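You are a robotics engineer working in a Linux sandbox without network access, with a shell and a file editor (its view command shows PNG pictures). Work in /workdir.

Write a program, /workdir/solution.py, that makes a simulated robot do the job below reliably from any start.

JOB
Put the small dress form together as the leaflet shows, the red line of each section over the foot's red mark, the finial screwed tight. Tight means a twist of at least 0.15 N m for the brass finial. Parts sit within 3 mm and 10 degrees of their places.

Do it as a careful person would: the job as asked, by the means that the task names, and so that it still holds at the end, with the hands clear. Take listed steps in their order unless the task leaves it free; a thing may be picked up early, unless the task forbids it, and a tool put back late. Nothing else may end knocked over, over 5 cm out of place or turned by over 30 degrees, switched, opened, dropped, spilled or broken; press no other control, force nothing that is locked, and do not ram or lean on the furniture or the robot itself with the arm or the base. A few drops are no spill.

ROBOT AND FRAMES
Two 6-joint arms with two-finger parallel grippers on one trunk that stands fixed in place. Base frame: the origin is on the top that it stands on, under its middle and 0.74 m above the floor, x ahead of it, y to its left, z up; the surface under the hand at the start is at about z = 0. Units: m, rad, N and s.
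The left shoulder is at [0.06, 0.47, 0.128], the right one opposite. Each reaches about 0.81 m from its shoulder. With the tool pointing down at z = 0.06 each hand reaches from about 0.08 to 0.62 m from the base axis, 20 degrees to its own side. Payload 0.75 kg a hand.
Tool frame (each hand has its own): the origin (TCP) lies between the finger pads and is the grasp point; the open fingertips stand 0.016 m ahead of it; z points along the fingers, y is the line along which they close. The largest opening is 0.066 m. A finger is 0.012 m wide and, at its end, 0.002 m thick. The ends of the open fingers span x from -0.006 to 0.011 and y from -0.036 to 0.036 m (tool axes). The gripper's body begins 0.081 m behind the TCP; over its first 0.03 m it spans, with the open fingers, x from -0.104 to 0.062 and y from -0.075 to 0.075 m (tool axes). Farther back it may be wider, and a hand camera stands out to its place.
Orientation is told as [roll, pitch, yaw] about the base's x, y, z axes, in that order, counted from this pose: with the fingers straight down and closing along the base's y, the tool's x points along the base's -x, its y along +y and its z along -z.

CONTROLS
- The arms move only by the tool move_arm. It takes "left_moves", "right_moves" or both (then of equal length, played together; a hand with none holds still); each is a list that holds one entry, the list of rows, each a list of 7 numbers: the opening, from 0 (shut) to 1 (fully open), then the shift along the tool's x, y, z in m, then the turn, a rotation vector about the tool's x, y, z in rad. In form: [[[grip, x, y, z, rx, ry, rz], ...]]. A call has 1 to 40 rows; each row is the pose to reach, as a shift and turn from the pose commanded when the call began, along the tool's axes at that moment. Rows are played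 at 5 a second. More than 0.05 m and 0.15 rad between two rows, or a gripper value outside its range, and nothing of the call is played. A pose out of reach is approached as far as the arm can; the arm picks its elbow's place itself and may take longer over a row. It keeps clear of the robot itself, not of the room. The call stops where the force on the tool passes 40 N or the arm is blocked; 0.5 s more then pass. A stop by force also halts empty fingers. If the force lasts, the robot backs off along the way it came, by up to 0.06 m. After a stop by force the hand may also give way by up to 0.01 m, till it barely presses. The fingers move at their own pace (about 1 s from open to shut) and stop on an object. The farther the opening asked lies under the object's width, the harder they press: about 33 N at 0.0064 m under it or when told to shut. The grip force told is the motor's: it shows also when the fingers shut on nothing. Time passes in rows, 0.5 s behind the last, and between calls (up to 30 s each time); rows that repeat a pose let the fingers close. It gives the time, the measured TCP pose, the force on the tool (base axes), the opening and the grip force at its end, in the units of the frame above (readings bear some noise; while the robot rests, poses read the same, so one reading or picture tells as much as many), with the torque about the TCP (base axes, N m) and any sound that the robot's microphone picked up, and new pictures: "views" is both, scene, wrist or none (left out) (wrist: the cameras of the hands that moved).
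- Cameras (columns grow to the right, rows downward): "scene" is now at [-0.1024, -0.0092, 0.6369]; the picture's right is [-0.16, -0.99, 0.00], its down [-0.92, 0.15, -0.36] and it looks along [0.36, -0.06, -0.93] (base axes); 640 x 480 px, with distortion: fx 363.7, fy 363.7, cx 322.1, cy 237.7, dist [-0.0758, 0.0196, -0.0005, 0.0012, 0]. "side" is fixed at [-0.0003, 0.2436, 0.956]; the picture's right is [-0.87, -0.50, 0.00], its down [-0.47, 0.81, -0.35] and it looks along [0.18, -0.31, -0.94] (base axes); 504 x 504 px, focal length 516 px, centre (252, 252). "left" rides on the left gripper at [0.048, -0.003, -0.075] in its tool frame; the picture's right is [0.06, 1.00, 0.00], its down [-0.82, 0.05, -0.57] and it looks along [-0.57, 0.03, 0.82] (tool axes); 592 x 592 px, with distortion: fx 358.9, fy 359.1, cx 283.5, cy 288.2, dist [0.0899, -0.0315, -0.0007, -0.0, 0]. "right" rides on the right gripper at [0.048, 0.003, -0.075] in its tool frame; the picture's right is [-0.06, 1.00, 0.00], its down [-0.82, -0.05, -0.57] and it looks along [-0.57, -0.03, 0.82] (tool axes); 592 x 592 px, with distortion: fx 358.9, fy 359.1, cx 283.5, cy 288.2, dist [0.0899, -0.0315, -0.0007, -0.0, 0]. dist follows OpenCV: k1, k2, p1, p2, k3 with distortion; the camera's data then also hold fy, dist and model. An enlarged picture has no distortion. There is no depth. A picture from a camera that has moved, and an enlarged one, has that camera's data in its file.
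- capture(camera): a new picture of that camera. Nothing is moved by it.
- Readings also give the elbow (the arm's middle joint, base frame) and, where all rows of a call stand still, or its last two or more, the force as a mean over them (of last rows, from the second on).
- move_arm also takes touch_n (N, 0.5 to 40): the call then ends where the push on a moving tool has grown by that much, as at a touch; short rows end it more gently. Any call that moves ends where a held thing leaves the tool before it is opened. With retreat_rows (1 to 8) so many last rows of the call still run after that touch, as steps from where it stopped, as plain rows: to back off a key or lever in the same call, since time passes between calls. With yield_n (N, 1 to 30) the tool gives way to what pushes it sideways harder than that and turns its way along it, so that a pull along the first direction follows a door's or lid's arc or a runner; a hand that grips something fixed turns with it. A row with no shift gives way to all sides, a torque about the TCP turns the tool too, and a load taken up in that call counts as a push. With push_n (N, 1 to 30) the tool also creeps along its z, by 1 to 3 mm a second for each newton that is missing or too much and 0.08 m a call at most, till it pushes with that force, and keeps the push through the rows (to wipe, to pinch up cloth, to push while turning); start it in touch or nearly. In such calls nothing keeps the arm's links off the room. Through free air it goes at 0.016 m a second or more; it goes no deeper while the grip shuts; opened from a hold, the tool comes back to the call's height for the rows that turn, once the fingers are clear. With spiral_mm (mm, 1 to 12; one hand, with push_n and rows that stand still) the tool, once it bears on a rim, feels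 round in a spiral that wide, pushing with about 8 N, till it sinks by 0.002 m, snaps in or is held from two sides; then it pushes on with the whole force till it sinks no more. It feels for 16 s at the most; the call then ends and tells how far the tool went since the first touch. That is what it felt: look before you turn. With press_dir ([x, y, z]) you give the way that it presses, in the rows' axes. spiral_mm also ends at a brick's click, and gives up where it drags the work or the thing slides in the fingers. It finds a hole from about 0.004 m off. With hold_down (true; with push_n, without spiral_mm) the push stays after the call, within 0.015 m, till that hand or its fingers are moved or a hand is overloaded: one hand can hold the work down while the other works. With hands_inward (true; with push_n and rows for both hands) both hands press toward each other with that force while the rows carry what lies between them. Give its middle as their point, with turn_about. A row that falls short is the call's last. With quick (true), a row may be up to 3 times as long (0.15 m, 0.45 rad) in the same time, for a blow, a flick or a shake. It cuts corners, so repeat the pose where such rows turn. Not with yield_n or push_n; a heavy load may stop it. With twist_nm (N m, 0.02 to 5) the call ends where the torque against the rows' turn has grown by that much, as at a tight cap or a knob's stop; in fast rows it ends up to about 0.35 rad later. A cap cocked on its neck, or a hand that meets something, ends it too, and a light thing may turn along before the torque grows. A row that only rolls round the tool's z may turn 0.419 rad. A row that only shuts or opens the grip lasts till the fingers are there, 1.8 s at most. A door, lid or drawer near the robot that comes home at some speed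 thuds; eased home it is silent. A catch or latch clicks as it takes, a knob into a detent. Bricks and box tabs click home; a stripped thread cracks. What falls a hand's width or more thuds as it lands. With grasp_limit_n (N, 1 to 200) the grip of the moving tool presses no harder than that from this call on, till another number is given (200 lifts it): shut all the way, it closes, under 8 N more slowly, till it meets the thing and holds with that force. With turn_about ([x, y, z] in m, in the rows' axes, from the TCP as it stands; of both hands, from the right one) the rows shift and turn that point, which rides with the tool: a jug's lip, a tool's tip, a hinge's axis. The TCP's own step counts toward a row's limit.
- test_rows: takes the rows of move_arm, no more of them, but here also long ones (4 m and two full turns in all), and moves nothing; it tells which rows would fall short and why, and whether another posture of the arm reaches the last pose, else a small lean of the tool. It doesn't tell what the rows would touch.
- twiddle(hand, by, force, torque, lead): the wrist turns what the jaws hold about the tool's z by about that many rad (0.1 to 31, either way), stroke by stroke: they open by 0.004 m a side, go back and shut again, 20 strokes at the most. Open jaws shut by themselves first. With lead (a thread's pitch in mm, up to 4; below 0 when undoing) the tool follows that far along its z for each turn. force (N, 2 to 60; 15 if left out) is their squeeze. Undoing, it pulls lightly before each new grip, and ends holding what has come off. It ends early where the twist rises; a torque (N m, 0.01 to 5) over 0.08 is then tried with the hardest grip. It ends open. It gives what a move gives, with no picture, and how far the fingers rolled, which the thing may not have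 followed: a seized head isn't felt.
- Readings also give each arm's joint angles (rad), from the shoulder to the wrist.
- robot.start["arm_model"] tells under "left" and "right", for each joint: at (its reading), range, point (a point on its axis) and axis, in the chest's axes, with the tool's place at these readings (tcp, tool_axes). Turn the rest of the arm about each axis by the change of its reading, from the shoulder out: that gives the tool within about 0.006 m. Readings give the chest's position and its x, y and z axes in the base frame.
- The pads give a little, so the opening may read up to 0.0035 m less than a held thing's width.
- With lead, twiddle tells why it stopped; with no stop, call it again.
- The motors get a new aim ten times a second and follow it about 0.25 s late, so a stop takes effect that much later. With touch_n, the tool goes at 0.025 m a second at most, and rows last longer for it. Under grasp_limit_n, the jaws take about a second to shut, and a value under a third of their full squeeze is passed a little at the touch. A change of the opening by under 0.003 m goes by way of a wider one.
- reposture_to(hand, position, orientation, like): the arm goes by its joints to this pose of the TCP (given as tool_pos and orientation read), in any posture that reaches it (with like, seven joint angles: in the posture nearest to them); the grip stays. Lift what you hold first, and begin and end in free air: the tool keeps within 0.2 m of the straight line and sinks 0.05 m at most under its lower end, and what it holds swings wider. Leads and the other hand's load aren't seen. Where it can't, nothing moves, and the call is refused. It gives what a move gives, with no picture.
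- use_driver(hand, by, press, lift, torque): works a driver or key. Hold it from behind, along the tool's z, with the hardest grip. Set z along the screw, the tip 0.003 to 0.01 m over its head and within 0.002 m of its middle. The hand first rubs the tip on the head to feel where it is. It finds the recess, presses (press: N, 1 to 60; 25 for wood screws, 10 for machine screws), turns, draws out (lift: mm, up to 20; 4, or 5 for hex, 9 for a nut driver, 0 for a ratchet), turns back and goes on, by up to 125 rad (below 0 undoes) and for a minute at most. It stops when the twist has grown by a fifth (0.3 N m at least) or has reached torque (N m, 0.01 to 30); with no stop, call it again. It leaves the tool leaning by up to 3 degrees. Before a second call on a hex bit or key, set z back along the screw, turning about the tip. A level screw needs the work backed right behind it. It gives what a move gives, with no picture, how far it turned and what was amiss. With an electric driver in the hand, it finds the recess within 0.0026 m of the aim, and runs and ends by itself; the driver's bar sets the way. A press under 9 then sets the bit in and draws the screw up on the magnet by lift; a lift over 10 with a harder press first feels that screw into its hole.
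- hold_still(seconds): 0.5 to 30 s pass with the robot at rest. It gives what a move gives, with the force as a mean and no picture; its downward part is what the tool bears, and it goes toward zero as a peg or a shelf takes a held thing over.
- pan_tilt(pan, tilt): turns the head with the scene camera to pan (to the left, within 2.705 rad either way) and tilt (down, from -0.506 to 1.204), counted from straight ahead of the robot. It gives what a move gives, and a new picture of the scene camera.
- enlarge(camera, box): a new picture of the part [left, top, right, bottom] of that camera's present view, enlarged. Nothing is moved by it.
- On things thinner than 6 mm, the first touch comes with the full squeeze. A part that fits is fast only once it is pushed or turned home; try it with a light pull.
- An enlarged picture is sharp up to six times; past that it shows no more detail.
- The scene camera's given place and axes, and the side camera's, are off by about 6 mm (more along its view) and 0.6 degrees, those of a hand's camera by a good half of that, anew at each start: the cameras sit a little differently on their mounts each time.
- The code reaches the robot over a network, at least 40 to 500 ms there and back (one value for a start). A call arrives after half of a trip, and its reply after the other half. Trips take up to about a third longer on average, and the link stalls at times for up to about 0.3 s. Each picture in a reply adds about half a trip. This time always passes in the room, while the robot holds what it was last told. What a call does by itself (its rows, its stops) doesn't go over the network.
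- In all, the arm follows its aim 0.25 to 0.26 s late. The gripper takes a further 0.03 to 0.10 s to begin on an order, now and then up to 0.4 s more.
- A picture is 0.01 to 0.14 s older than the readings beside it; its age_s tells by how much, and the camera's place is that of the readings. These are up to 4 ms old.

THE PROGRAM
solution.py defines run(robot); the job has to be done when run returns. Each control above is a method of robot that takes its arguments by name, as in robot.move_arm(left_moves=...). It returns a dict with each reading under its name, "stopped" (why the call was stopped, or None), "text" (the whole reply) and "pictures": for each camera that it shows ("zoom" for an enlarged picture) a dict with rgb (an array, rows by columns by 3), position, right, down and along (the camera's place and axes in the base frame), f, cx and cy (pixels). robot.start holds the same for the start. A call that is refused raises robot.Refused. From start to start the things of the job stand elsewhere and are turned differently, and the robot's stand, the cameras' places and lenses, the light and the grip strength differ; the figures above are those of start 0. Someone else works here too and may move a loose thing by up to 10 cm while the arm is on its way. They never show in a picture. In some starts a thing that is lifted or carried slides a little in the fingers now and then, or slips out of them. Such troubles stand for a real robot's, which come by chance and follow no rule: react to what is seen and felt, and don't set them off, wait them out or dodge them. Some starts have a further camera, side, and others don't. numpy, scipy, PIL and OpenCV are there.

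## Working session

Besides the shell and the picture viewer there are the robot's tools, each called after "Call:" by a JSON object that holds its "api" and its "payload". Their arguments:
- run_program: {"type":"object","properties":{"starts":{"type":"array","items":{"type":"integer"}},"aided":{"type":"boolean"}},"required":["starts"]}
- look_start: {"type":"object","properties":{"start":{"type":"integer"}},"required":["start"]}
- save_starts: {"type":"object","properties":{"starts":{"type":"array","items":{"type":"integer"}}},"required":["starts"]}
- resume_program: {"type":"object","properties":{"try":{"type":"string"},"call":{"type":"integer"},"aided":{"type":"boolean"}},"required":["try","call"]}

Start 0 reads:
clock: 0.0
left_tool_pos: [0.2899, 0.0118, 0.2191]
left_orientation: [0.014, 0.007, -0.002]
left_ft_force: [1.4, -1.0, 0.3]
left_torque: [0.02, 0.02, 0.03]
left_grip_width: 0.066
left_finger_force: 0.1
left_joint angles: [1.105, 0.649, 0.0, 0.627, 0.002, 1.883, 1.103]
left_elbow: [0.1631, 0.2661, 0.331]
right_tool_pos: [0.409, -0.3297, 0.2518]
right_orientation: [-0.007, 0.011, 0.0]
right_ft_force: [-0.3, -0.4, 0.0]
right_torque: [0.02, 0.03, -0.01]
right_grip_width: 0.066
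right_finger_force: 0.1
right_joint angles: [0.384, 0.07, 0.0, 1.408, -0.002, 1.679, 0.382]
right_elbow: [0.1339, -0.44, 0.4229]
chest position: [-0.0001, -0.0002, 0.1281]
chest axes: [[1.0, 0.0, 0.0], [0.0, 1.0, 0.0], [0.0, 0.0, 1.0]]
head pan, tilt: [-0.159, 1.197]
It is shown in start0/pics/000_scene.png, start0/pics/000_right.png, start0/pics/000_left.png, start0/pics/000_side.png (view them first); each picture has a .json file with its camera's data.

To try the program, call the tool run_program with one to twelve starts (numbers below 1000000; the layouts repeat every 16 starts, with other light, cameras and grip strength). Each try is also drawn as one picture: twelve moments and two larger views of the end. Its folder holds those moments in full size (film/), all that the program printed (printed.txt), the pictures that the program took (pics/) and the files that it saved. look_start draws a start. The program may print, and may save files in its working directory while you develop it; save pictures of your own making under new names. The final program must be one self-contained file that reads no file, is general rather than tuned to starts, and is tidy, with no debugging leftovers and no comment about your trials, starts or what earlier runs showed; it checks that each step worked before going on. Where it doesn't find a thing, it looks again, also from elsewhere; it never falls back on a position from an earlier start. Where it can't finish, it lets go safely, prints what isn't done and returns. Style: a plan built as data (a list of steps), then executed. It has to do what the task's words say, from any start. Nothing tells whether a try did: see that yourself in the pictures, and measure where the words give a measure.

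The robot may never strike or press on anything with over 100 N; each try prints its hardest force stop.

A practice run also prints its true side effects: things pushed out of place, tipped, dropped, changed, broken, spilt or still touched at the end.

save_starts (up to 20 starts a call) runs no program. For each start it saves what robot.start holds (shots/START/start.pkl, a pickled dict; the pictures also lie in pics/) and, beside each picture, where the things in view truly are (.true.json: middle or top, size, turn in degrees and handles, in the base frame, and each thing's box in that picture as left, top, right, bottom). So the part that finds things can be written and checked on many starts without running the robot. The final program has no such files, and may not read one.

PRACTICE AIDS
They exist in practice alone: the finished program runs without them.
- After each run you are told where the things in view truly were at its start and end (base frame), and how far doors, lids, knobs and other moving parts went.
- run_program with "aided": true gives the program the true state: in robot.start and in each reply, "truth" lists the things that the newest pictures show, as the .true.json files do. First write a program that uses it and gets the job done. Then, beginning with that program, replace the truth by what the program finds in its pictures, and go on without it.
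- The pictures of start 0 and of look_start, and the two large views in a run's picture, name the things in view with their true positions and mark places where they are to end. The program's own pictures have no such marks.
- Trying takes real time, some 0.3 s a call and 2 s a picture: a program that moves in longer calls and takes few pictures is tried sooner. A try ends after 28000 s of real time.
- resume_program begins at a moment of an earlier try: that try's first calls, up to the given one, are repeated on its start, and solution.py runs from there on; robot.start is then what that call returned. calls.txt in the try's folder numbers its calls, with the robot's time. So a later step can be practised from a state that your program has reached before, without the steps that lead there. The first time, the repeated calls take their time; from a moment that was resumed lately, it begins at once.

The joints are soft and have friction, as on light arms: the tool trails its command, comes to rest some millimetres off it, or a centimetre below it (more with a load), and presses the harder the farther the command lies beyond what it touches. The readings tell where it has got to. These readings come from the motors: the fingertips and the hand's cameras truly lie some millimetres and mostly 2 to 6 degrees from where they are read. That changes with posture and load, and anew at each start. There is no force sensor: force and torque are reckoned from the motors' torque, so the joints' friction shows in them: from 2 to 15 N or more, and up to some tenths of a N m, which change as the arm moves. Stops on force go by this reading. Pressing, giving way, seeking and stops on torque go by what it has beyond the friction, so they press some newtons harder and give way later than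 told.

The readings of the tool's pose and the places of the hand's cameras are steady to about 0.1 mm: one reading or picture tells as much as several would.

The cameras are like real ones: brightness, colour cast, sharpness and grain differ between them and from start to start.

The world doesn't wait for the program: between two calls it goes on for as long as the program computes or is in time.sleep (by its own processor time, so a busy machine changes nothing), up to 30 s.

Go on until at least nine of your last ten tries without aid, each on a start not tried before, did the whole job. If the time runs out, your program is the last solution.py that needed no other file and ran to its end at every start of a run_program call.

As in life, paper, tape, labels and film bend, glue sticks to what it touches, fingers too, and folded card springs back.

```bash
cd /workdir; ls -laR . | head -50; nproc; free -g; python3 -c "import sys; print(sys.version)"; pip list 2>/dev/null | head -80
```

```text
.:
total 16
drwxr-xr-x  4 agent agent 4096 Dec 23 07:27 .
drwxr-xr-x 22 root  root  4096 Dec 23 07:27 ..
drwxr-xr-x  2 agent agent 4096 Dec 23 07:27 pics
drwxr-xr-x  3 agent agent 4096 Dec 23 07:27 start0

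./pics:
total 8
drwxr-xr-x 2 agent agent 4096 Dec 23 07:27 .
drwxr-xr-x 4 agent agent 4096 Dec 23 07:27 ..

./start0:
total 12
drwxr-xr-x 3 agent agent 4096 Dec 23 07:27 .
drwxr-xr-x 4 agent agent 4096 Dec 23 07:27 ..
drwxr-xr-x 2 agent agent 4096 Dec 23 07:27 pics

./start0/pics:
total 1660
drwxr-xr-x 2 agent agent   4096 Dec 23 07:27 .
drwxr-xr-x 3 agent agent   4096 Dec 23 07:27 ..
-rw-r--r-- 1 agent agent    273 Jan  1  1970 000_left.json
-rw-r--r-- 1 agent agent 496022 Jan  1  1970 000_left.png
-rw-r--r-- 1 agent agent    276 Jan  1  1970 000_right.json
-rw-r--r-- 1 agent agent 385893 Jan  1  1970 000_right.png
-rw-r--r-- 1 agent agent    276 Jan  1  1970 000_scene.json
-rw-r--r-- 1 agent agent 407377 Jan  1  1970 000_scene.png
-rw-r--r-- 1 agent agent    198 Jan  1  1970 000_side.json
-rw-r--r-- 1 agent agent 376411 Jan  1  1970 000_side.png
2
               total        used        free      shared  buff/cache   available
Mem:               3           0           3           0           0           3
Swap:              0           0           0
3.13.15 (main, Aug  5 2026, 12:25:43) [GCC 15.3.0]
```

View /workdir/start0/pics/000_scene.png

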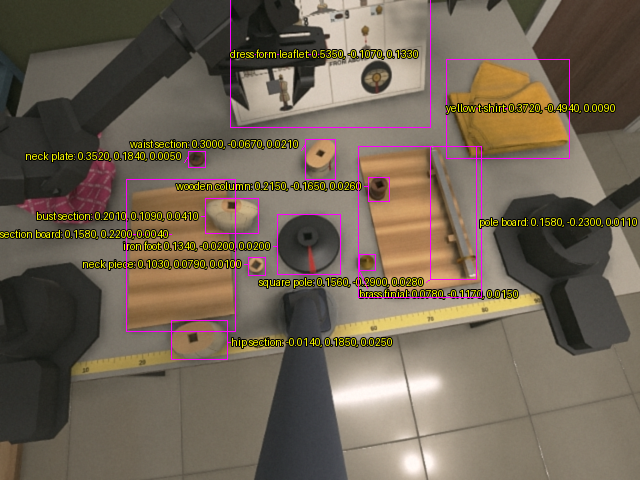

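View /workdir/start0/pics/000_right.png

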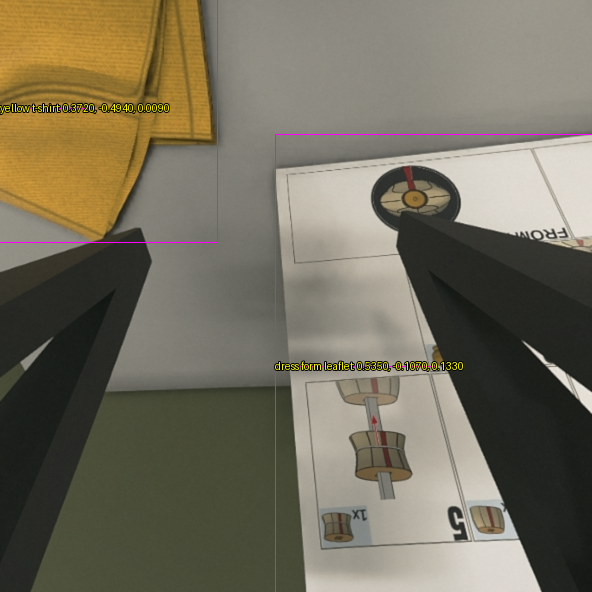

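View /workdir/start0/pics/000_left.png

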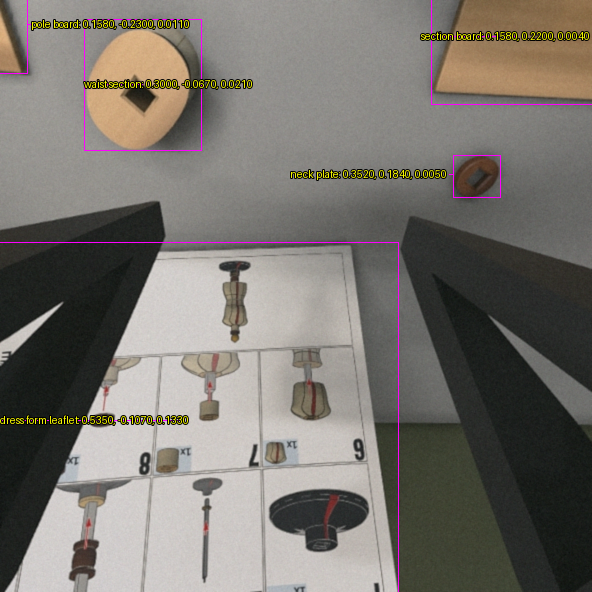

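View /workdir/start0/pics/000_side.png

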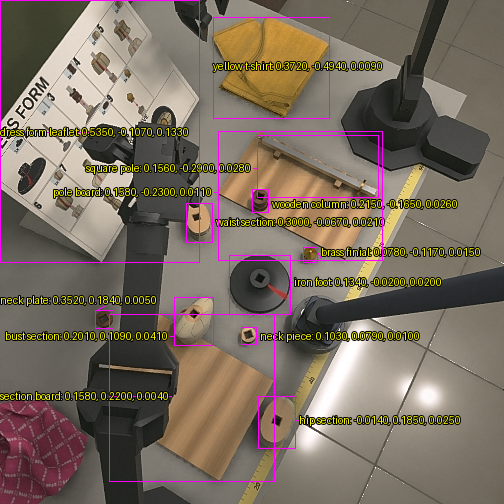

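Call:
{"api": "save_starts", "payload": {"starts": [0,1,2,3,4,5,6,7,8,9,10,11,12,13,14,15]}}

```text
shots/0: start.pkl, pics/000_scene.true.json, pics/000_right.true.json, pics/000_left.true.json, pics/000_side.true.json
shots/1: start.pkl, pics/000_scene.true.json, pics/000_right.true.json, pics/000_left.true.json, pics/000_side.true.json
shots/2: start.pkl, pics/000_scene.true.json, pics/000_right.true.json, pics/000_left.true.json, pics/000_side.true.json
shots/3: start.pkl, pics/000_scene.true.json, pics/000_right.true.json, pics/000_left.true.json, pics/000_side.true.json
shots/4: start.pkl, pics/000_scene.true.json, pics/000_right.true.json, pics/000_left.true.json, pics/000_side.true.json
shots/5: start.pkl, pics/000_scene.true.json, pics/000_right.true.json, pics/000_left.true.json, pics/000_side.true.json
shots/6: start.pkl, pics/000_scene.true.json, pics/000_right.true.json, pics/000_left.true.json, pics/000_side.true.json
shots/7: start.pkl, pics/000_scene.true.json, pics/000_right.true.json, pics/000_left.true.json, pics/000_side.true.json
shots/8: start.pkl, pics/000_scene.true.json, pics/000_right.true.json, pics/000_left.true.json, pics/000_side.true.json
shots/9: start.pkl, pics/000_scene.true.json, pics/000_right.true.json, pics/000_left.true.json, pics/000_side.true.json
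shots/10: start.pkl, pics/000_scene.true.json, pics/000_right.true.json, pics/000_left.true.json, pics/000_side.true.json
shots/11: start.pkl, pics/000_scene.true.json, pics/000_right.true.json, pics/000_left.true.json, pics/000_side.true.json
shots/12: start.pkl, pics/000_scene.true.json, pics/000_right.true.json, pics/000_left.true.json, pics/000_side.true.json
shots/13: start.pkl, pics/000_scene.true.json, pics/000_right.true.json, pics/000_left.true.json, pics/000_side.true.json
shots/14: start.pkl, pics/000_scene.true.json, pics/000_right.true.json, pics/000_left.true.json, pics/000_side.true.json
shots/15: start.pkl, pics/000_scene.true.json, pics/000_right.true.json, pics/000_left.true.json, pics/000_side.true.json
```

```bash
cd /workdir; ls shots/0 shots/0/pics; for f in shots/0/pics/*.true.json; do echo $f; cat $f; echo; done; python3 -c "
import pickle
d=pickle.load(open('shots/0/start.pkl','rb'))
for k,v in d.items():
    if k=='pictures':
        for c,p in v.items(): print(c,{a:(b if a!='rgb' else b.shape) for a,b in p.items()})
    else: print(k,':',v)
"
```

```text
shots/0:
pics
start.pkl

shots/0/pics:
000_left.json
000_left.png
000_left.true.json
000_right.json
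000_right.png
000_right.true.json
000_scene.json
000_scene.png
000_scene.true.json
000_side.json
000_side.png
000_side.true.json
shots/0/pics/000_left.true.json
{"time_s": 0.0, "things": [{"name": "iron foot", "centre": [0.134, -0.02, 0.02], "size": [0.116, 0.116, 0.04], "yaw": -90.0, "tilt": 0, "foot_top_z": [0.0, 0.04]}, {"name": "square pole", "centre": [0.156, -0.29, 0.028], "size": [0.034, 0.034, 0.273], "yaw": 90.0, "tilt": 90, "foot_top_z": [0.011, 0.045]}, {"name": "wooden column", "centre": [0.215, -0.165, 0.026], "size": [0.032, 0.032, 0.036], "yaw": -78.0, "tilt": 0, "foot_top_z": [0.008, 0.044]}, {"name": "hip section", "centre": [-0.014, 0.185, 0.025], "size": [0.086, 0.055, 0.05], "yaw": 97.0, "tilt": 0, "foot_top_z": [0.0, 0.05]}, {"name": "waist section", "centre": [0.3, -0.067, 0.021], "size": [0.07, 0.048, 0.042], "yaw": -41.0, "tilt": 0, "foot_top_z": [0.0, 0.042], "box": [84, 19, 201, 150]}, {"name": "bust section", "centre": [0.201, 0.109, 0.041], "size": [0.091, 0.054, 0.071], "yaw": 83.0, "tilt": 11, "foot_top_z": [-0.003, 0.085]}, {"name": "neck piece", "centre": [0.103, 0.079, 0.01], "size": [0.027, 0.026, 0.02], "yaw": 48.0, "tilt": 0, "foot_top_z": [0.0, 0.02]}, {"name": "neck plate", "centre": [0.352, 0.184, 0.005], "size": [0.032, 0.032, 0.009], "yaw": 153.0, "tilt": 0, "foot_top_z": [0.0, 0.009], "box": [453, 155, 500, 197]}, {"name": "brass finial", "centre": [0.078, -0.117, 0.015], "size": [0.027, 0.027, 0.03], "yaw": -121.0, "tilt": 0, "foot_top_z": [0.0, 0.03]}, {"name": "dress form leaflet", "centre": [0.535, -0.107, 0.133], "size": [0.42, 0.193, 0.265], "yaw": -85.0, "tilt": 0, "foot_top_z": [0.0, 0.265], "box": [-32, 242, 398, 603]}, {"name": "yellow t-shirt", "centre": [0.372, -0.494, 0.009], "corners": [[0.272, -0.373, 0.002], [0.275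, -0.592, 0.011], [0.474, -0.578, 0.006], [0.438, -0.373, 0.002]], "top_z": 0.026, "own_corners": [[0.438, -0.373, 0.002], [0.431, -0.375, 0.016], [0.509, -0.475, 0.009], [0.518, -0.485, 0.01]], "lies_open": 0.32, "neck": [0.276, -0.397, 0.023]}, {"name": "section board", "centre": [0.158, 0.22, 0.004], "size": [0.19, 0.27, 0.008], "yaw": -90.0, "tilt": 0, "foot_top_z": [0.0, 0.008], "box": [431, -28, 599, 104]}, {"name": "pole board", "centre": [0.158, -0.23, 0.011], "size": [0.17, 0.29, 0.022], "yaw": -90.0, "tilt": 0, "foot_top_z": [0.0, 0.022], "box": [-32, -28, 27, 73]}]}
shots/0/pics/000_right.true.json
{"time_s": 0.0, "things": [{"name": "iron foot", "centre": [0.134, -0.02, 0.02], "size": [0.116, 0.116, 0.04], "yaw": -90.0, "tilt": 0, "foot_top_z": [0.0, 0.04]}, {"name": "square pole", "centre": [0.156, -0.29, 0.028], "size": [0.034, 0.034, 0.273], "yaw": 90.0, "tilt": 90, "foot_top_z": [0.011, 0.045]}, {"name": "wooden column", "centre": [0.215, -0.165, 0.026], "size": [0.032, 0.032, 0.036], "yaw": -78.0, "tilt": 0, "foot_top_z": [0.008, 0.044]}, {"name": "hip section", "centre": [-0.014, 0.185, 0.025], "size": [0.086, 0.055, 0.05], "yaw": 97.0, "tilt": 0, "foot_top_z": [0.0, 0.05]}, {"name": "waist section", "centre": [0.3, -0.067, 0.021], "size": [0.07, 0.048, 0.042], "yaw": -41.0, "tilt": 0, "foot_top_z": [0.0, 0.042]}, {"name": "bust section", "centre": [0.201, 0.109, 0.041], "size": [0.091, 0.054, 0.071], "yaw": 83.0, "tilt": 11, "foot_top_z": [-0.003, 0.085]}, {"name": "neck piece", "centre": [0.103, 0.079, 0.01], "size": [0.027, 0.026, 0.02], "yaw": 48.0, "tilt": 0, "foot_top_z": [0.0, 0.02]}, {"name": "neck plate", "centre": [0.352, 0.184, 0.005], "size": [0.032, 0.032, 0.009], "yaw": 153.0, "tilt": 0, "foot_top_z": [0.0, 0.009]}, {"name": "brass finial",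 "centre": [0.078, -0.117, 0.015], "size": [0.027, 0.027, 0.03], "yaw": -121.0, "tilt": 0, "foot_top_z": [0.0, 0.03]}, {"name": "dress form leaflet", "centre": [0.535, -0.107, 0.133], "size": [0.42, 0.193, 0.265], "yaw": -85.0, "tilt": 0, "foot_top_z": [0.0, 0.265], "box": [275, 134, 599, 603]}, {"name": "yellow t-shirt", "centre": [0.372, -0.494, 0.009], "corners": [[0.272, -0.373, 0.002], [0.275, -0.592, 0.011], [0.474, -0.578, 0.006], [0.438, -0.373, 0.002]], "top_z": 0.026, "own_corners": [[0.438, -0.373, 0.002], [0.431, -0.375, 0.016], [0.509, -0.475, 0.009], [0.518, -0.485, 0.01]], "lies_open": 0.32, "neck": [0.276, -0.397, 0.023], "box": [-32, -28, 217, 242]}, {"name": "section board", "centre": [0.158, 0.22, 0.004], "size": [0.19, 0.27, 0.008], "yaw": -90.0, "tilt": 0, "foot_top_z": [0.0, 0.008]}, {"name": "pole board", "centre": [0.158, -0.23, 0.011], "size": [0.17, 0.29, 0.022], "yaw": -90.0, "tilt": 0, "foot_top_z": [0.0, 0.022]}]}
shots/0/pics/000_scene.true.json
{"time_s": 0.0, "things": [{"name": "iron foot", "centre": [0.134, -0.02, 0.02], "size": [0.116, 0.116, 0.04], "yaw": -90.0, "tilt": 0, "foot_top_z": [0.0, 0.04], "box": [277, 214, 340, 274]}, {"name": "square pole", "centre": [0.156, -0.29, 0.028], "size": [0.034, 0.034, 0.273], "yaw": 90.0, "tilt": 90, "foot_top_z": [0.011, 0.045], "box": [430, 146, 476, 279]}, {"name": "wooden column", "centre": [0.215, -0.165, 0.026], "size": [0.032, 0.032, 0.036], "yaw": -78.0, "tilt": 0, "foot_top_z": [0.008, 0.044], "box": [368, 177, 389, 201]}, {"name": "hip section", "centre": [-0.014, 0.185, 0.025], "size": [0.086, 0.055, 0.05], "yaw": 97.0, "tilt": 0, "foot_top_z": [0.0, 0.05], "box": [171, 320, 227, 359]}, {"name": "waist section", "centre": [0.3, -0.067, 0.021], "size": [0.07, 0.048, 0.042], "yaw": -41.0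, "tilt": 0, "foot_top_z": [0.0, 0.042], "box": [305, 139, 335, 179]}, {"name": "bust section", "centre": [0.201, 0.109, 0.041], "size": [0.091, 0.054, 0.071], "yaw": 83.0, "tilt": 11, "foot_top_z": [-0.003, 0.085], "box": [205, 198, 258, 233]}, {"name": "neck piece", "centre": [0.103, 0.079, 0.01], "size": [0.027, 0.026, 0.02], "yaw": 48.0, "tilt": 0, "foot_top_z": [0.0, 0.02], "box": [248, 257, 265, 275]}, {"name": "neck plate", "centre": [0.352, 0.184, 0.005], "size": [0.032, 0.032, 0.009], "yaw": 153.0, "tilt": 0, "foot_top_z": [0.0, 0.009], "box": [188, 151, 205, 167]}, {"name": "brass finial", "centre": [0.078, -0.117, 0.015], "size": [0.027, 0.027, 0.03], "yaw": -121.0, "tilt": 0, "foot_top_z": [0.0, 0.03], "box": [359, 254, 375, 270]}, {"name": "dress form leaflet", "centre": [0.535, -0.107, 0.133], "size": [0.42, 0.193, 0.265], "yaw": -85.0, "tilt": 0, "foot_top_z": [0.0, 0.265], "box": [230, -15, 430, 127]}, {"name": "yellow t-shirt", "centre": [0.372, -0.494, 0.009], "corners": [[0.272, -0.373, 0.002], [0.275, -0.592, 0.011], [0.474, -0.578, 0.006], [0.438, -0.373, 0.002]], "top_z": 0.026, "own_corners": [[0.438, -0.373, 0.002], [0.431, -0.375, 0.016], [0.509, -0.475, 0.009], [0.518, -0.485, 0.01]], "lies_open": 0.32, "neck": [0.276, -0.397, 0.023], "box": [446, 59, 569, 158]}, {"name": "section board", "centre": [0.158, 0.22, 0.004], "size": [0.19, 0.27, 0.008], "yaw": -90.0, "tilt": 0, "foot_top_z": [0.0, 0.008], "box": [126, 179, 235, 331]}, {"name": "pole board", "centre": [0.158, -0.23, 0.011], "size": [0.17, 0.29, 0.022], "yaw": -90.0, "tilt": 0, "foot_top_z": [0.0, 0.022], "box": [358, 146, 481, 297]}]}
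shots/0/pics/000_side.true.json
{"time_s": 0.0, "things": [{"name": "iron foot", "centre": [0.134, -0.02, 0.02], "size": [0.116, 0.116, 0.04], "yaw": -90.0, "tilt": 0, "foot_top_z": [0.0, 0.04], "box": [229, 255, 290, 314]}, {"name": "square pole", "centre": [0.156, -0.29, 0.028], "size": [0.034, 0.034, 0.273], "yaw": 90.0, "tilt": 90, "foot_top_z": [0.011, 0.045], "box": [257, 135, 378, 197]}, {"name": "wooden column", "centre": [0.215, -0.165, 0.026], "size": [0.032, 0.032, 0.036], "yaw": -78.0, "tilt": 0, "foot_top_z": [0.008, 0.044], "box": [252, 189, 268, 212]}, {"name": "hip section", "centre": [-0.014, 0.185, 0.025], "size": [0.086, 0.055, 0.05], "yaw": 97.0, "tilt": 0, "foot_top_z": [0.0, 0.05], "box": [258, 396, 295, 448]}, {"name": "waist section", "centre": [0.3, -0.067, 0.021], "size": [0.07, 0.048, 0.042], "yaw": -41.0, "tilt": 0, "foot_top_z": [0.0, 0.042], "box": [186, 203, 212, 242]}, {"name": "bust section", "centre": [0.201, 0.109, 0.041], "size": [0.091, 0.054, 0.071], "yaw": 83.0, "tilt": 11, "foot_top_z": [-0.003, 0.085], "box": [174, 297, 213, 345]}, {"name": "neck piece", "centre": [0.103, 0.079, 0.01], "size": [0.027, 0.026, 0.02], "yaw": 48.0, "tilt": 0, "foot_top_z": [0.0, 0.02], "box": [241, 327, 256, 344]}, {"name": "neck plate", "centre": [0.352, 0.184, 0.005], "size": [0.032, 0.032, 0.009], "yaw": 153.0, "tilt": 0, "foot_top_z": [0.0, 0.009], "box": [95, 310, 113, 328]}, {"name": "brass finial", "centre": [0.078, -0.117, 0.015], "size": [0.027, 0.027, 0.03], "yaw": -121.0, "tilt": 0, "foot_top_z": [0.0, 0.03], "box": [303, 247, 317, 262]}, {"name": "dress form leaflet", "centre": [0.535, -0.107, 0.133], "size": [0.42, 0.193, 0.265], "yaw": -85.0, "tilt": 0, "foot_top_z": [0.0, 0.265], "box": [0, 0, 199, 262]}, {"name": "yellow t-shirt", "centre":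 [0.372, -0.494, 0.009], "corners": [[0.272, -0.373, 0.002], [0.275, -0.592, 0.011], [0.474, -0.578, 0.006], [0.438, -0.373, 0.002]], "top_z": 0.026, "own_corners": [[0.438, -0.373, 0.002], [0.431, -0.375, 0.016], [0.509, -0.475, 0.009], [0.518, -0.485, 0.01]], "lies_open": 0.32, "neck": [0.276, -0.397, 0.023], "box": [213, 17, 329, 118]}, {"name": "section board", "centre": [0.158, 0.22, 0.004], "size": [0.19, 0.27, 0.008], "yaw": -90.0, "tilt": 0, "foot_top_z": [0.0, 0.008], "box": [109, 314, 274, 481]}, {"name": "pole board", "centre": [0.158, -0.23, 0.011], "size": [0.17, 0.29, 0.022], "yaw": -90.0, "tilt": 0, "foot_top_z": [0.0, 0.022], "box": [218, 131, 382, 260]}]}
stopped : None
text : clock: 0.0
left_tool_pos: [0.2899, 0.0118, 0.2191]
left_orientation: [0.014, 0.007, -0.002]
left_ft_force: [1.4, -1.0, 0.3]
left_torque: [0.02, 0.02, 0.03]
left_grip_width: 0.066
left_finger_force: 0.1
left_joint angles: [1.105, 0.649, 0.0, 0.627, 0.002, 1.883, 1.103]
left_elbow: [0.1631, 0.2661, 0.331]
right_tool_pos: [0.409, -0.3297, 0.2518]
right_orientation: [-0.007, 0.011, 0.0]
right_ft_force: [-0.3, -0.4, 0.0]
right_torque: [0.02, 0.03, -0.01]
right_grip_width: 0.066
right_finger_force: 0.1
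right_joint angles: [0.384, 0.07, 0.0, 1.408, -0.002, 1.679, 0.382]
right_elbow: [0.1339, -0.44, 0.4229]
chest position: [-0.0001, -0.0002, 0.1281]
chest axes: [[1.0, 0.0, 0.0], [0.0, 1.0, 0.0], [0.0, 0.0, 1.0]]
head pan, tilt: [-0.159, 1.197]
clock : 0.0
left_tool_pos : [0.2899, 0.0118, 0.2191]
left_orientation : [0.014, 0.007, -0.002]
left_ft_force : [1.4, -1.0, 0.3]
left_torque : [0.02, 0.02, 0.03]
left_grip_width : 0.066
left_finger_force : 0.1
left_joint angles : [1.105, 0.649, 0.0, 0.627, 0.002, 1.883, 1.103]
left_elbow : [0.1631, 0.2661, 0.331]
right_tool_pos : [0.409, -0.3297, 0.2518]
right_orientation : [-0.007, 0.011, 0.0]
right_ft_force : [-0.3, -0.4, 0.0]
right_torque : [0.02, 0.03, -0.01]
right_grip_width : 0.066
right_finger_force : 0.1
right_joint angles : [0.384, 0.07, 0.0, 1.408, -0.002, 1.679, 0.382]
right_elbow : [0.1339, -0.44, 0.4229]
chest position : [-0.0001, -0.0002, 0.1281]
chest axes : [[1.0, 0.0, 0.0], [0.0, 1.0, 0.0], [0.0, 0.0, 1.0]]
head pan, tilt : [-0.159, 1.197]
scene {'position': array([-0.1024, -0.0092,  0.6369]), 'right': array([-0.159 , -0.9873,  0.    ]), 'down': array([-0.9192,  0.148 , -0.3649]), 'along': array([ 0.3603, -0.058 , -0.931 ]), 'f': 363.7, 'cx': 322.1, 'cy': 237.7, 'fy': 363.7, 'dist': array([-0.0758,  0.0196, -0.0005,  0.0012,  0.    ]), 'model': 'radial', 'age_s': 0.047, 'rgb': (480, 640, 3)}
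right {'position': array([ 0.361 , -0.326 ,  0.3269]), 'right': array([ 0.0584,  0.9982, -0.0059]), 'down': array([ 0.8233, -0.0447,  0.5658]), 'along': array([ 0.5645, -0.0379, -0.8246]), 'f': 358.9, 'cx': 283.5, 'cy': 288.2, 'fy': 359.1, 'dist': array([ 0.0899, -0.0315, -0.0007, -0.    ,  0.    ]), 'model': 'radial', 'age_s': 0.046, 'rgb': (592, 592, 3)}
left {'position': array([0.2425, 0.0084, 0.2935]), 'right': array([-0.0578,  0.9982,  0.0148]), 'down': array([0.8212, 0.0392, 0.5693]), 'along': array([ 0.5677,  0.045 , -0.822 ]), 'f': 358.9, 'cx': 283.5, 'cy': 288.2, 'fy': 359.1, 'dist': array([ 0.0899, -0.0315, -0.0007, -0.    ,  0.    ]), 'model': 'radial', 'age_s': 0.049, 'rgb': (592, 592, 3)}
side {'position': array([-3.000e-04,  2.436e-01,  9.560e-01]), 'right': array([-0.8669, -0.4985,  0.    ]), 'down': array([-0.4662,  0.8109, -0.3537]), 'along': array([ 0.1763, -0.3067, -0.9353]), 'f': 515.8, 'cx': 252.0, 'cy': 252.0, 'age_s': 0.09, 'rgb': (504, 504, 3)}
arm_model : {'left': {'at': [1.10549, 0.64874, 0.0, 0.62605, 0.00087, 1.88251, 1.10235], 'range': [[-3.05433, 3.05433], [-1.81514, 1.22173], [0.0, 0.0], [0.03491, 3.10669], [-3.05433, 3.05433], [-1.8326, 2.19911], [-3.05433, 3.05433]], 'point': [[0.06, 0.47, -0.048], [0.06, 0.47, 0.0], [0.06, 0.47, 0.0], [0.1626, 0.2656, 0.2031], [0.2484, 0.0947, 0.2615], [0.2914, 0.0092, 0.2907], [0.2905, 0.0106, 0.1859]], 'axis': [[0.0, 0.0, -1.0], [0.8937, 0.4487, 0.0], [0.0, 0.0, 0.0], [0.8937, 0.4487, 0.0], [-0.4291, 0.8548, -0.2918], [0.8938, 0.4484, -0.0009], [0.0078, -0.0136, 0.9999]], 'slides': [False, False, False, False, False, False, False], 'tcp': [0.2899, 0.0119, 0.091], 'tool_axes': [[-1.0, 0.0026, 0.007], [0.0027, 0.9999, 0.0136], [-0.007, 0.0136, -0.9999]]}, 'right': {'at': [0.38327, 0.06894, 0.0, 1.40778,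 -0.0014, 1.67813, 0.38153], 'range': [[-3.05433, 3.05433], [-1.81514, 1.22173], [0.0, 0.0], [0.03491, 3.10669], [-3.05433, 3.05433], [-1.8326, 2.19911], [-3.05433, 3.05433]], 'point': [[0.06, -0.47, -0.048], [0.06, -0.47, 0.0], [0.06, -0.47, 0.0], [0.1343, -0.4401, 0.2952], [0.3189, -0.3656, 0.314], [0.4113, -0.3284, 0.3234], [0.41, -0.329, 0.2187]], 'axis': [[0.0, 0.0, 1.0], [-0.374, 0.9274, 0.0], [0.0, 0.0, 0.0], [-0.374, 0.9274, 0.0], [0.9233, 0.3723, 0.094], [-0.3739, 0.9275, -0.0013], [-0.0118, -0.0062, -0.9999]], 'slides': [False, False, False, False, False, False, False], 'tcp': [0.409, -0.3296, 0.1237], 'tool_axes': [[-0.9999, -0.0008, 0.011], [-0.0008, 1.0, -0.0062], [-0.011, -0.0062, -0.9999]]}}
```

```bash
cd /workdir; mkdir -p tmp; cat > tools_m.py <<'E'
import cv2, numpy as np
def montage(files, cols, out, scale=1.0, labels=None):
    ims=[cv2.imread(f) if isinstance(f,str) else f for f in files]
    ims=[cv2.resize(i,None,fx=scale,fy=scale,interpolation=cv2.INTER_AREA if scale<1 else cv2.INTER_CUBIC) for i in ims]
    h=max(i.shape[0] for i in ims); w=max(i.shape[1] for i in ims)
    rows=(len(ims)+cols-1)//cols
    M=np.zeros((rows*h,cols*w,3),np.uint8)
    for k,i in enumerate(ims):
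        r,c=divmod(k,cols); M[r*h:r*h+i.shape[0],c*w:c*w+i.shape[1]]=i
        if labels: cv2.putText(M,str(labels[k]),(c*w+4,r*h+16),0,0.55,(0,255,255),1)
    cv2.imwrite(out,M)
E
python3 -c "
from tools_m import *
montage([f'shots/{i}/pics/000_scene.png' for i in range(0,6)],3,'tmp/m0.png',1,list(range(0,6)))
montage([f'shots/{i}/pics/000_scene.png' for i in range(6,12)],3,'tmp/m1.png',1,list(range(6,12)))
montage([f'shots/{i}/pics/000_scene.png' for i in range(12,16)],2,'tmp/m2.png',1,list(range(12,16)))
"
python3 - <<'E'
import json
for i in range(16):
    d=json.load(open(f'/workdir/shots/{i}/pics/000_scene.true.json'))
    print('---',i)
    for t in d['things']:
        print('  ',t['name'].ljust(20),t['centre'],t.get('size'),t.get('yaw'),t.get('tilt'))
E
```

```text
--- 0
   iron foot            [0.134, -0.02, 0.02] [0.116, 0.116, 0.04] -90.0 0
   square pole          [0.156, -0.29, 0.028] [0.034, 0.034, 0.273] 90.0 90
   wooden column        [0.215, -0.165, 0.026] [0.032, 0.032, 0.036] -78.0 0
   hip section          [-0.014, 0.185, 0.025] [0.086, 0.055, 0.05] 97.0 0
   waist section        [0.3, -0.067, 0.021] [0.07, 0.048, 0.042] -41.0 0
   bust section         [0.201, 0.109, 0.041] [0.091, 0.054, 0.071] 83.0 11
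   neck piece           [0.103, 0.079, 0.01] [0.027, 0.026, 0.02] 48.0 0
   neck plate           [0.352, 0.184, 0.005] [0.032, 0.032, 0.009] 153.0 0
   brass finial         [0.078, -0.117, 0.015] [0.027, 0.027, 0.03] -121.0 0
   dress form leaflet   [0.535, -0.107, 0.133] [0.42, 0.193, 0.265] -85.0 0
   yellow t-shirt       [0.372, -0.494, 0.009] None None None
   section board        [0.158, 0.22, 0.004] [0.19, 0.27, 0.008] -90.0 0
   pole board           [0.158, -0.23, 0.011] [0.17, 0.29, 0.022] -90.0 0
--- 1
   iron foot            [0.19, -0.076, 0.02] [0.116, 0.116, 0.04] -91.0 0
   square pole          [0.17, -0.336, 0.028] [0.034, 0.034, 0.273] 94.0 90
   wooden column        [0.328, -0.132, 0.018] [0.032, 0.032, 0.036] 52.0 0
   hip section          [0.345, 0.112, 0.031] [0.086, 0.055, 0.05] -9.0 9
   waist section        [0.154, 0.091, 0.029] [0.07, 0.048, 0.042] -9.0 0
   bust section         [0.074, 0.333, 0.036] [0.091, 0.054, 0.071] -153.0 0
   neck piece           [0.11, -0.255, 0.018] [0.027, 0.026, 0.02] 14.0 0
   neck plate           [0.24, 0.051, 0.005] [0.032, 0.032, 0.009] -119.0 0
   brass finial         [0.074, -0.076, 0.015] [0.027, 0.027, 0.03] 180.0 0
   pink scarf           [0.395, 0.408, 0.018] None None None
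   yellow t-shirt       [0.372, -0.544, 0.009] None None None
   dress form leaflet   [0.528, -0.174, 0.133] [0.42, 0.193, 0.265] -110.0 0
   pole board           [0.167, -0.276, 0.011] [0.17, 0.29, 0.022] -86.0 0
   section board        [0.203, 0.171, 0.004] [0.19, 0.27, 0.008] -97.0 0
--- 2
   iron foot            [0.238, 0.032, 0.02] [0.116, 0.116, 0.04] -28.0 0
   square pole          [0.178, -0.317, 0.028] [0.034, 0.034, 0.273] 88.0 90
   wooden column        [0.207, -0.088, 0.018] [0.032, 0.032, 0.036] -7.0 0
   hip section          [0.331, 0.232, 0.03] [0.086, 0.055, 0.05] 49.0 8
   waist section        [-0.008, 0.312, 0.021] [0.07, 0.048, 0.042] 91.0 0
   bust section         [0.004, 0.183, 0.036] [0.091, 0.054, 0.071] 42.0 0
   neck piece           [0.288, -0.262, 0.018] [0.027, 0.026, 0.02] 73.0 0
   neck plate           [0.183, 0.366, 0.005] [0.032, 0.032, 0.009] 12.0 0
   brass finial         [0.089, -0.09, 0.015] [0.027, 0.027, 0.03] 106.0 0
   pole board           [0.182, -0.257, 0.011] [0.17, 0.29, 0.022] -92.0 0
   dress form leaflet   [0.527, -0.133, 0.133] [0.42, 0.193, 0.265] -99.0 0
   section board        [0.172, 0.226, 0.004] [0.19, 0.27, 0.008] -89.0 0
   pink scarf           [0.395, 0.458, 0.018] None None None
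   yellow t-shirt       [0.372, -0.494, 0.009] None None None
--- 3
   iron foot            [0.154, 0.011, 0.02] [0.116, 0.116, 0.04] 107.0 0
   square pole          [0.181, -0.321, 0.028] [0.034, 0.034, 0.273] 84.0 90
   wooden column        [0.065, -0.173, 0.026] [0.032, 0.032, 0.036] 35.0 0
   hip section          [0.332, 0.197, 0.029] [0.086, 0.055, 0.05] 144.0 7
   waist section        [-0.003, 0.151, 0.021] [0.07, 0.048, 0.042] 150.0 0
   bust section         [0.223, 0.193, 0.044] [0.091, 0.054, 0.071] 119.0 0
   neck piece           [0.288, -0.073, 0.01] [0.027, 0.026, 0.02] 130.0 0
   neck plate           [0.098, 0.291, 0.013] [0.032, 0.032, 0.009] 63.0 0
   brass finial         [0.297, -0.226, 0.023] [0.027, 0.027, 0.03] 118.0 0
   dress form leaflet   [0.534, -0.114, 0.133] [0.42, 0.193, 0.265] -77.0 0
   yellow t-shirt       [0.372, -0.494, 0.009] None None None
   section board        [0.16, 0.244, 0.004] [0.19, 0.27, 0.008] -86.0 0
   pole board           [0.189, -0.262, 0.011] [0.17, 0.29, 0.022] -96.0 0
--- 4
   iron foot            [0.166, -0.035, 0.02] [0.116, 0.116, 0.04] 97.0 0
   square pole          [0.134, -0.283, 0.028] [0.034, 0.034, 0.273] 82.0 90
   wooden column        [0.177, -0.193, 0.026] [0.032, 0.032, 0.036] -134.0 0
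   hip section          [0.226, 0.153, 0.033] [0.086, 0.055, 0.05] 172.0 0
   waist section        [0.078, 0.308, 0.029] [0.07, 0.048, 0.042] 23.0 0
   bust section         [0.263, 0.263, 0.044] [0.091, 0.054, 0.071] 116.0 0
   neck piece           [0.316, 0.064, 0.01] [0.027, 0.026, 0.02] -3.0 0
   neck plate           [-0.019, 0.313, 0.005] [0.032, 0.032, 0.009] 168.0 0
   brass finial         [0.119, -0.14, 0.023] [0.027, 0.027, 0.03] -7.0 0
   dress form leaflet   [0.546, -0.133, 0.133] [0.42, 0.193, 0.265] -108.0 0
   pole board           [0.144, -0.224, 0.011] [0.17, 0.29, 0.022] -98.0 0
   section board        [0.162, 0.228, 0.004] [0.19, 0.27, 0.008] -94.0 0
   yellow t-shirt       [0.372, -0.494, 0.009] None None None
   pink scarf           [0.395, 0.458, 0.018] None None None
--- 5
   iron foot            [0.139, -0.035, 0.02] [0.116, 0.116, 0.04] 104.0 0
   square pole          [0.195, -0.315, 0.028] [0.034, 0.034, 0.273] 84.0 90
   wooden column        [0.175, -0.216, 0.026] [0.032, 0.032, 0.036] -84.0 0
   hip section          [0.288, 0.21, 0.033] [0.086, 0.055, 0.05] -113.0 0
   waist section        [0.05, 0.207, 0.029] [0.07, 0.048, 0.042] -132.0 0
   bust section         [0.19, 0.118, 0.035] [0.091, 0.054, 0.071] -23.0 89
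   neck piece           [0.25, -0.106, 0.01] [0.027, 0.026, 0.02] 94.0 0
   neck plate           [-0.002, 0.343, 0.005] [0.032, 0.032, 0.009] 77.0 0
   brass finial         [0.108, 0.118, 0.023] [0.027, 0.027, 0.03] 95.0 0
   pole board           [0.203, -0.255, 0.011] [0.17, 0.29, 0.022] -96.0 0
   dress form leaflet   [0.554, -0.198, 0.133] [0.42, 0.193, 0.265] -92.0 0
   section board        [0.164, 0.206, 0.004] [0.19, 0.27, 0.008] -94.0 0
   yellow t-shirt       [0.372, -0.494, 0.009] None None None
   pink scarf           [0.395, 0.458, 0.018] None None None
--- 6
   iron foot            [0.155, 0.012, 0.02] [0.116, 0.116, 0.04] 168.0 0
   square pole          [0.184, -0.249, 0.028] [0.034, 0.034, 0.273] 99.0 90
   wooden column        [0.113, -0.146, 0.026] [0.032, 0.032, 0.036] -9.0 0
   hip section          [0.215, 0.297, 0.033] [0.086, 0.055, 0.05] 150.0 0
   waist section        [0.076, 0.143, 0.021] [0.07, 0.048, 0.042] -147.0 0
   bust section         [0.024, 0.23, 0.044] [0.091, 0.054, 0.071] -1.0 0
   neck piece           [0.323, 0.097, 0.01] [0.027, 0.026, 0.02] 77.0 0
   neck plate           [0.341, 0.163, 0.005] [0.032, 0.032, 0.009] 38.0 0
   brass finial         [0.231, -0.104, 0.023] [0.027, 0.027, 0.03] -180.0 0
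   pole board           [0.176, -0.189, 0.011] [0.17, 0.29, 0.022] -81.0 0
   dress form leaflet   [0.533, -0.074, 0.133] [0.42, 0.193, 0.265] -76.0 0
   section board        [0.158, 0.27, 0.004] [0.19, 0.27, 0.008] -90.0 0
   yellow t-shirt       [0.372, -0.444, 0.009] None None None
   pink scarf           [0.395, 0.508, 0.018] None None None
--- 7
   iron foot            [0.19, 0.004, 0.02] [0.116, 0.116, 0.04] -91.0 0
   square pole          [0.176, -0.299, 0.028] [0.034, 0.034, 0.273] 94.0 90
   wooden column        [0.206, -0.098, 0.018] [0.032, 0.032, 0.036] -160.0 0
   hip section          [0.088, 0.298, 0.033] [0.086, 0.055, 0.05] 70.0 0
   waist section        [0.079, 0.141, 0.029] [0.07, 0.048, 0.042] 113.0 0
   bust section         [0.301, 0.058, 0.036] [0.091, 0.054, 0.071] -81.0 0
   neck piece           [0.165, 0.096, 0.01] [0.027, 0.026, 0.02] 173.0 0
   neck plate           [-0.006, 0.195, 0.005] [0.032, 0.032, 0.009] -71.0 0
   brass finial         [0.291, -0.029, 0.015] [0.027, 0.027, 0.03] -83.0 0
   dress form leaflet   [0.487, -0.108, 0.133] [0.42, 0.193, 0.265] -89.0 0
   pole board           [0.173, -0.239, 0.011] [0.17, 0.29, 0.022] -86.0 0
   section board        [0.158, 0.22, 0.004] [0.19, 0.27, 0.008] -90.0 0
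   pink scarf           [0.395, 0.458, 0.018] None None None
   yellow t-shirt       [0.372, -0.494, 0.009] None None None
--- 8
   iron foot            [0.188, -0.06, 0.02] [0.116, 0.116, 0.04] -90.0 0
   square pole          [0.124, -0.331, 0.028] [0.034, 0.034, 0.273] 78.0 90
   wooden column        [0.277, -0.051, 0.018] [0.032, 0.032, 0.036] 1.0 0
   hip section          [0.071, 0.33, 0.025] [0.086, 0.055, 0.05] -18.0 0
   waist section        [0.027, 0.17, 0.029] [0.07, 0.048, 0.042] 22.0 0
   bust section         [0.197, 0.211, 0.044] [0.091, 0.054, 0.071] -173.0 0
   neck piece           [0.232, 0.034, 0.01] [0.027, 0.026, 0.02] -175.0 0
   neck plate           [0.179, 0.081, 0.013] [0.032, 0.032, 0.009] -169.0 0
   brass finial         [0.016, -0.109, 0.015] [0.027, 0.027, 0.03] 9.0 0
   yellow t-shirt       [0.372, -0.544, 0.009] None None None
   dress form leaflet   [0.449, -0.095, 0.133] [0.42, 0.193, 0.265] -93.0 0
   section board        [0.162, 0.171, 0.004] [0.19, 0.27, 0.008] -87.0 0
   pole board           [0.138, -0.273, 0.011] [0.17, 0.29, 0.022] -102.0 0
   pink scarf           [0.395, 0.408, 0.018] None None None
--- 9
   iron foot            [0.193, 0.003, 0.02] [0.116, 0.116, 0.04] -92.0 0
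   square pole          [0.155, -0.239, 0.028] [0.034, 0.034, 0.273] 88.0 90
   wooden column        [0.179, 0.112, 0.018] [0.032, 0.032, 0.036] 7.0 0
   hip section          [0.05, 0.303, 0.033] [0.086, 0.055, 0.05] 68.0 0
   waist section        [0.091, 0.188, 0.027] [0.07, 0.048, 0.042] -74.0 11
   bust section         [0.225, 0.287, 0.044] [0.091, 0.054, 0.071] -91.0 0
   neck piece           [0.189, -0.304, 0.01] [0.027, 0.026, 0.02] 143.0 0
   neck plate           [0.331, 0.219, 0.005] [0.032, 0.032, 0.009] -179.0 0
   brass finial         [0.155, -0.062, 0.013] [0.027, 0.027, 0.03] 100.0 139
   dress form leaflet   [0.521, -0.053, 0.133] [0.42, 0.193, 0.265] -80.0 0
   pole board           [0.159, -0.179, 0.011] [0.17, 0.29, 0.022] -92.0 0
   yellow t-shirt       [0.372, -0.444, 0.009] None None None
   section board        [0.152, 0.289, 0.004] [0.19, 0.27, 0.008] -94.0 0
--- 10
   iron foot            [0.26, -0.044, 0.02] [0.116, 0.116, 0.04] -142.0 0
   square pole          [0.117, -0.286, 0.028] [0.034, 0.034, 0.273] 90.0 90
   wooden column        [0.118, 0.063, 0.018] [0.032, 0.032, 0.036] -149.0 0
   hip section          [0.167, 0.177, 0.033] [0.086, 0.055, 0.05] -14.0 0
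   waist section        [0.008, 0.185, 0.027] [0.07, 0.048, 0.042] 30.0 10
   bust section         [0.157, 0.299, 0.044] [0.091, 0.054, 0.071] -11.0 0
   neck piece           [0.164, -0.349, 0.01] [0.027, 0.026, 0.02] -28.0 0
   neck plate           [0.249, 0.091, 0.005] [0.032, 0.032, 0.009] 38.0 0
   brass finial         [0.069, -0.237, 0.023] [0.027, 0.027, 0.03] -68.0 0
   pink scarf           [0.395, 0.458, 0.018] None None None
   yellow t-shirt       [0.372, -0.494, 0.009] None None None
   dress form leaflet   [0.55, -0.129, 0.133] [0.42, 0.193, 0.265] -81.0 0
   section board        [0.158, 0.22, 0.004] [0.19, 0.27, 0.008] -90.0 0
   pole board           [0.119, -0.226, 0.011] [0.17, 0.29, 0.022] -90.0 0
--- 11
   iron foot            [0.181, -0.022, 0.02] [0.116, 0.116, 0.04] -117.0 0
   square pole          [0.156, -0.34, 0.028] [0.034, 0.034, 0.273] 90.0 90
   wooden column        [0.016, -0.184, 0.022] [0.032, 0.032, 0.036] 124.0 21
   hip section          [0.312, -0.036, 0.025] [0.086, 0.055, 0.05] -82.0 0
   waist section        [0.026, 0.123, 0.029] [0.07, 0.048, 0.042] -112.0 0
   bust section         [0.155, 0.152, 0.044] [0.091, 0.054, 0.071] 160.0 0
   neck piece           [0.323, -0.208, 0.01] [0.027, 0.026, 0.02] 143.0 0
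   neck plate           [0.297, 0.227, 0.013] [0.032, 0.032, 0.009] 158.0 0
   brass finial         [0.17, -0.137, 0.015] [0.027, 0.027, 0.03] -9.0 0
   pink scarf           [0.395, 0.408, 0.018] None None None
   yellow t-shirt       [0.372, -0.544, 0.009] None None None
   dress form leaflet   [0.49, -0.185, 0.133] [0.42, 0.193, 0.265] -96.0 0
   pole board           [0.158, -0.28, 0.011] [0.17, 0.29, 0.022] -90.0 0
   section board        [0.163, 0.186, 0.004] [0.19, 0.27, 0.008] -92.0 0
--- 12
   iron foot            [0.241, -0.036, 0.02] [0.116, 0.116, 0.04] 30.0 0
   square pole          [0.156, -0.34, 0.028] [0.034, 0.034, 0.273] 90.0 90
   wooden column        [0.22, -0.219, 0.026] [0.032, 0.032, 0.036] 160.0 0
   hip section          [0.34, 0.142, 0.025] [0.086, 0.055, 0.05] -97.0 0
   waist section        [0.102, 0.132, 0.029] [0.07, 0.048, 0.042] 177.0 0
   bust section         [0.136, 0.281, 0.042] [0.091, 0.054, 0.071] -79.0 13
   neck piece           [0.289, -0.21, 0.018] [0.027, 0.026, 0.02] 115.0 0
   neck plate           [0.1, 0.014, 0.005] [0.032, 0.032, 0.009] -17.0 0
   brass finial         [0.308, -0.161, 0.015] [0.027, 0.027, 0.03] 83.0 0
   pink scarf           [0.395, 0.408, 0.018] None None None
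   yellow t-shirt       [0.372, -0.544, 0.009] None None None
   dress form leaflet   [0.554, -0.238, 0.133] [0.42, 0.193, 0.265] -91.0 0
   pole board           [0.158, -0.28, 0.011] [0.17, 0.29, 0.022] -90.0 0
   section board        [0.134, 0.177, 0.004] [0.19, 0.27, 0.008] -93.0 0
--- 13
   iron foot            [0.142, -0.014, 0.02] [0.116, 0.116, 0.04] 26.0 0
   square pole          [0.202, -0.316, 0.028] [0.034, 0.034, 0.273] 100.0 90
   wooden column        [0.334, -0.108, 0.018] [0.032, 0.032, 0.036] 44.0 0
   hip section          [0.192, 0.313, 0.033] [0.086, 0.055, 0.05] 6.0 0
   waist section        [0.104, 0.119, 0.028] [0.07, 0.048, 0.042] 89.0 13
   bust section         [0.3, 0.065, 0.036] [0.091, 0.054, 0.071] -110.0 0
   neck piece           [0.126, -0.228, 0.018] [0.027, 0.026, 0.02] -91.0 0
   neck plate           [0.047, 0.348, 0.005] [0.032, 0.032, 0.009] 96.0 0
   brass finial         [0.226, 0.094, 0.015] [0.027, 0.027, 0.03] 169.0 0
   dress form leaflet   [0.48, -0.084, 0.133] [0.42, 0.193, 0.265] -93.0 0
   pole board           [0.193, -0.257, 0.011] [0.17, 0.29, 0.022] -80.0 0
   section board        [0.158, 0.22, 0.004] [0.19, 0.27, 0.008] -90.0 0
   yellow t-shirt       [0.372, -0.494, 0.009] None None None
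--- 14
   iron foot            [0.238, -0.02, 0.02] [0.116, 0.116, 0.04] -3.0 0
   square pole          [0.144, -0.302, 0.028] [0.034, 0.034, 0.273] 88.0 90
   wooden column        [0.277, -0.127, 0.018] [0.032, 0.032, 0.036] -62.0 0
   hip section          [0.3, 0.271, 0.033] [0.086, 0.055, 0.05] -37.0 0
   waist section        [0.093, 0.14, 0.029] [0.07, 0.048, 0.042] 130.0 0
   bust section         [0.16, 0.246, 0.044] [0.091, 0.054, 0.071] -92.0 0
   neck piece           [0.332, -0.193, 0.01] [0.027, 0.026, 0.02] -126.0 0
   neck plate           [0.021, 0.322, 0.009] [0.032, 0.032, 0.009] 159.0 18
   brass finial         [0.141, -0.166, 0.023] [0.027, 0.027, 0.03] -170.0 0
   dress form leaflet   [0.508, -0.086, 0.133] [0.42, 0.193, 0.265] -94.0 0
   yellow t-shirt       [0.372, -0.494, 0.009] None None None
   pole board           [0.148, -0.242, 0.011] [0.17, 0.29, 0.022] -92.0 0
   section board        [0.163, 0.216, 0.004] [0.19, 0.27, 0.008] -92.0 0
--- 15
   iron foot            [0.232, 0.035, 0.02] [0.116, 0.116, 0.04] -113.0 0
   square pole          [0.123, -0.308, 0.028] [0.034, 0.034, 0.273] 89.0 90
   wooden column        [0.212, -0.128, 0.018] [0.032, 0.032, 0.036] 56.0 0
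   hip section          [0.251, 0.2, 0.032] [0.086, 0.055, 0.05] 29.0 10
   waist section        [-0.006, 0.241, 0.029] [0.07, 0.048, 0.042] 99.0 0
   bust section         [0.182, 0.298, 0.044] [0.091, 0.054, 0.071] 22.0 0
   neck piece           [0.244, -0.076, 0.01] [0.027, 0.026, 0.02] -173.0 0
   neck plate           [0.096, 0.287, 0.013] [0.032, 0.032, 0.009] -21.0 0
   brass finial         [0.071, -0.087, 0.015] [0.027, 0.027, 0.03] 179.0 0
   dress form leaflet   [0.492, -0.169, 0.133] [0.42, 0.193, 0.265] -90.0 0
   section board        [0.108, 0.22, 0.004] [0.19, 0.27, 0.008] -90.0 0
   pole board           [0.126, -0.248, 0.011] [0.17, 0.29, 0.022] -91.0 0
   pink scarf           [0.345, 0.458, 0.018] None None None
   yellow t-shirt       [0.322, -0.494, 0.009] None None None
```

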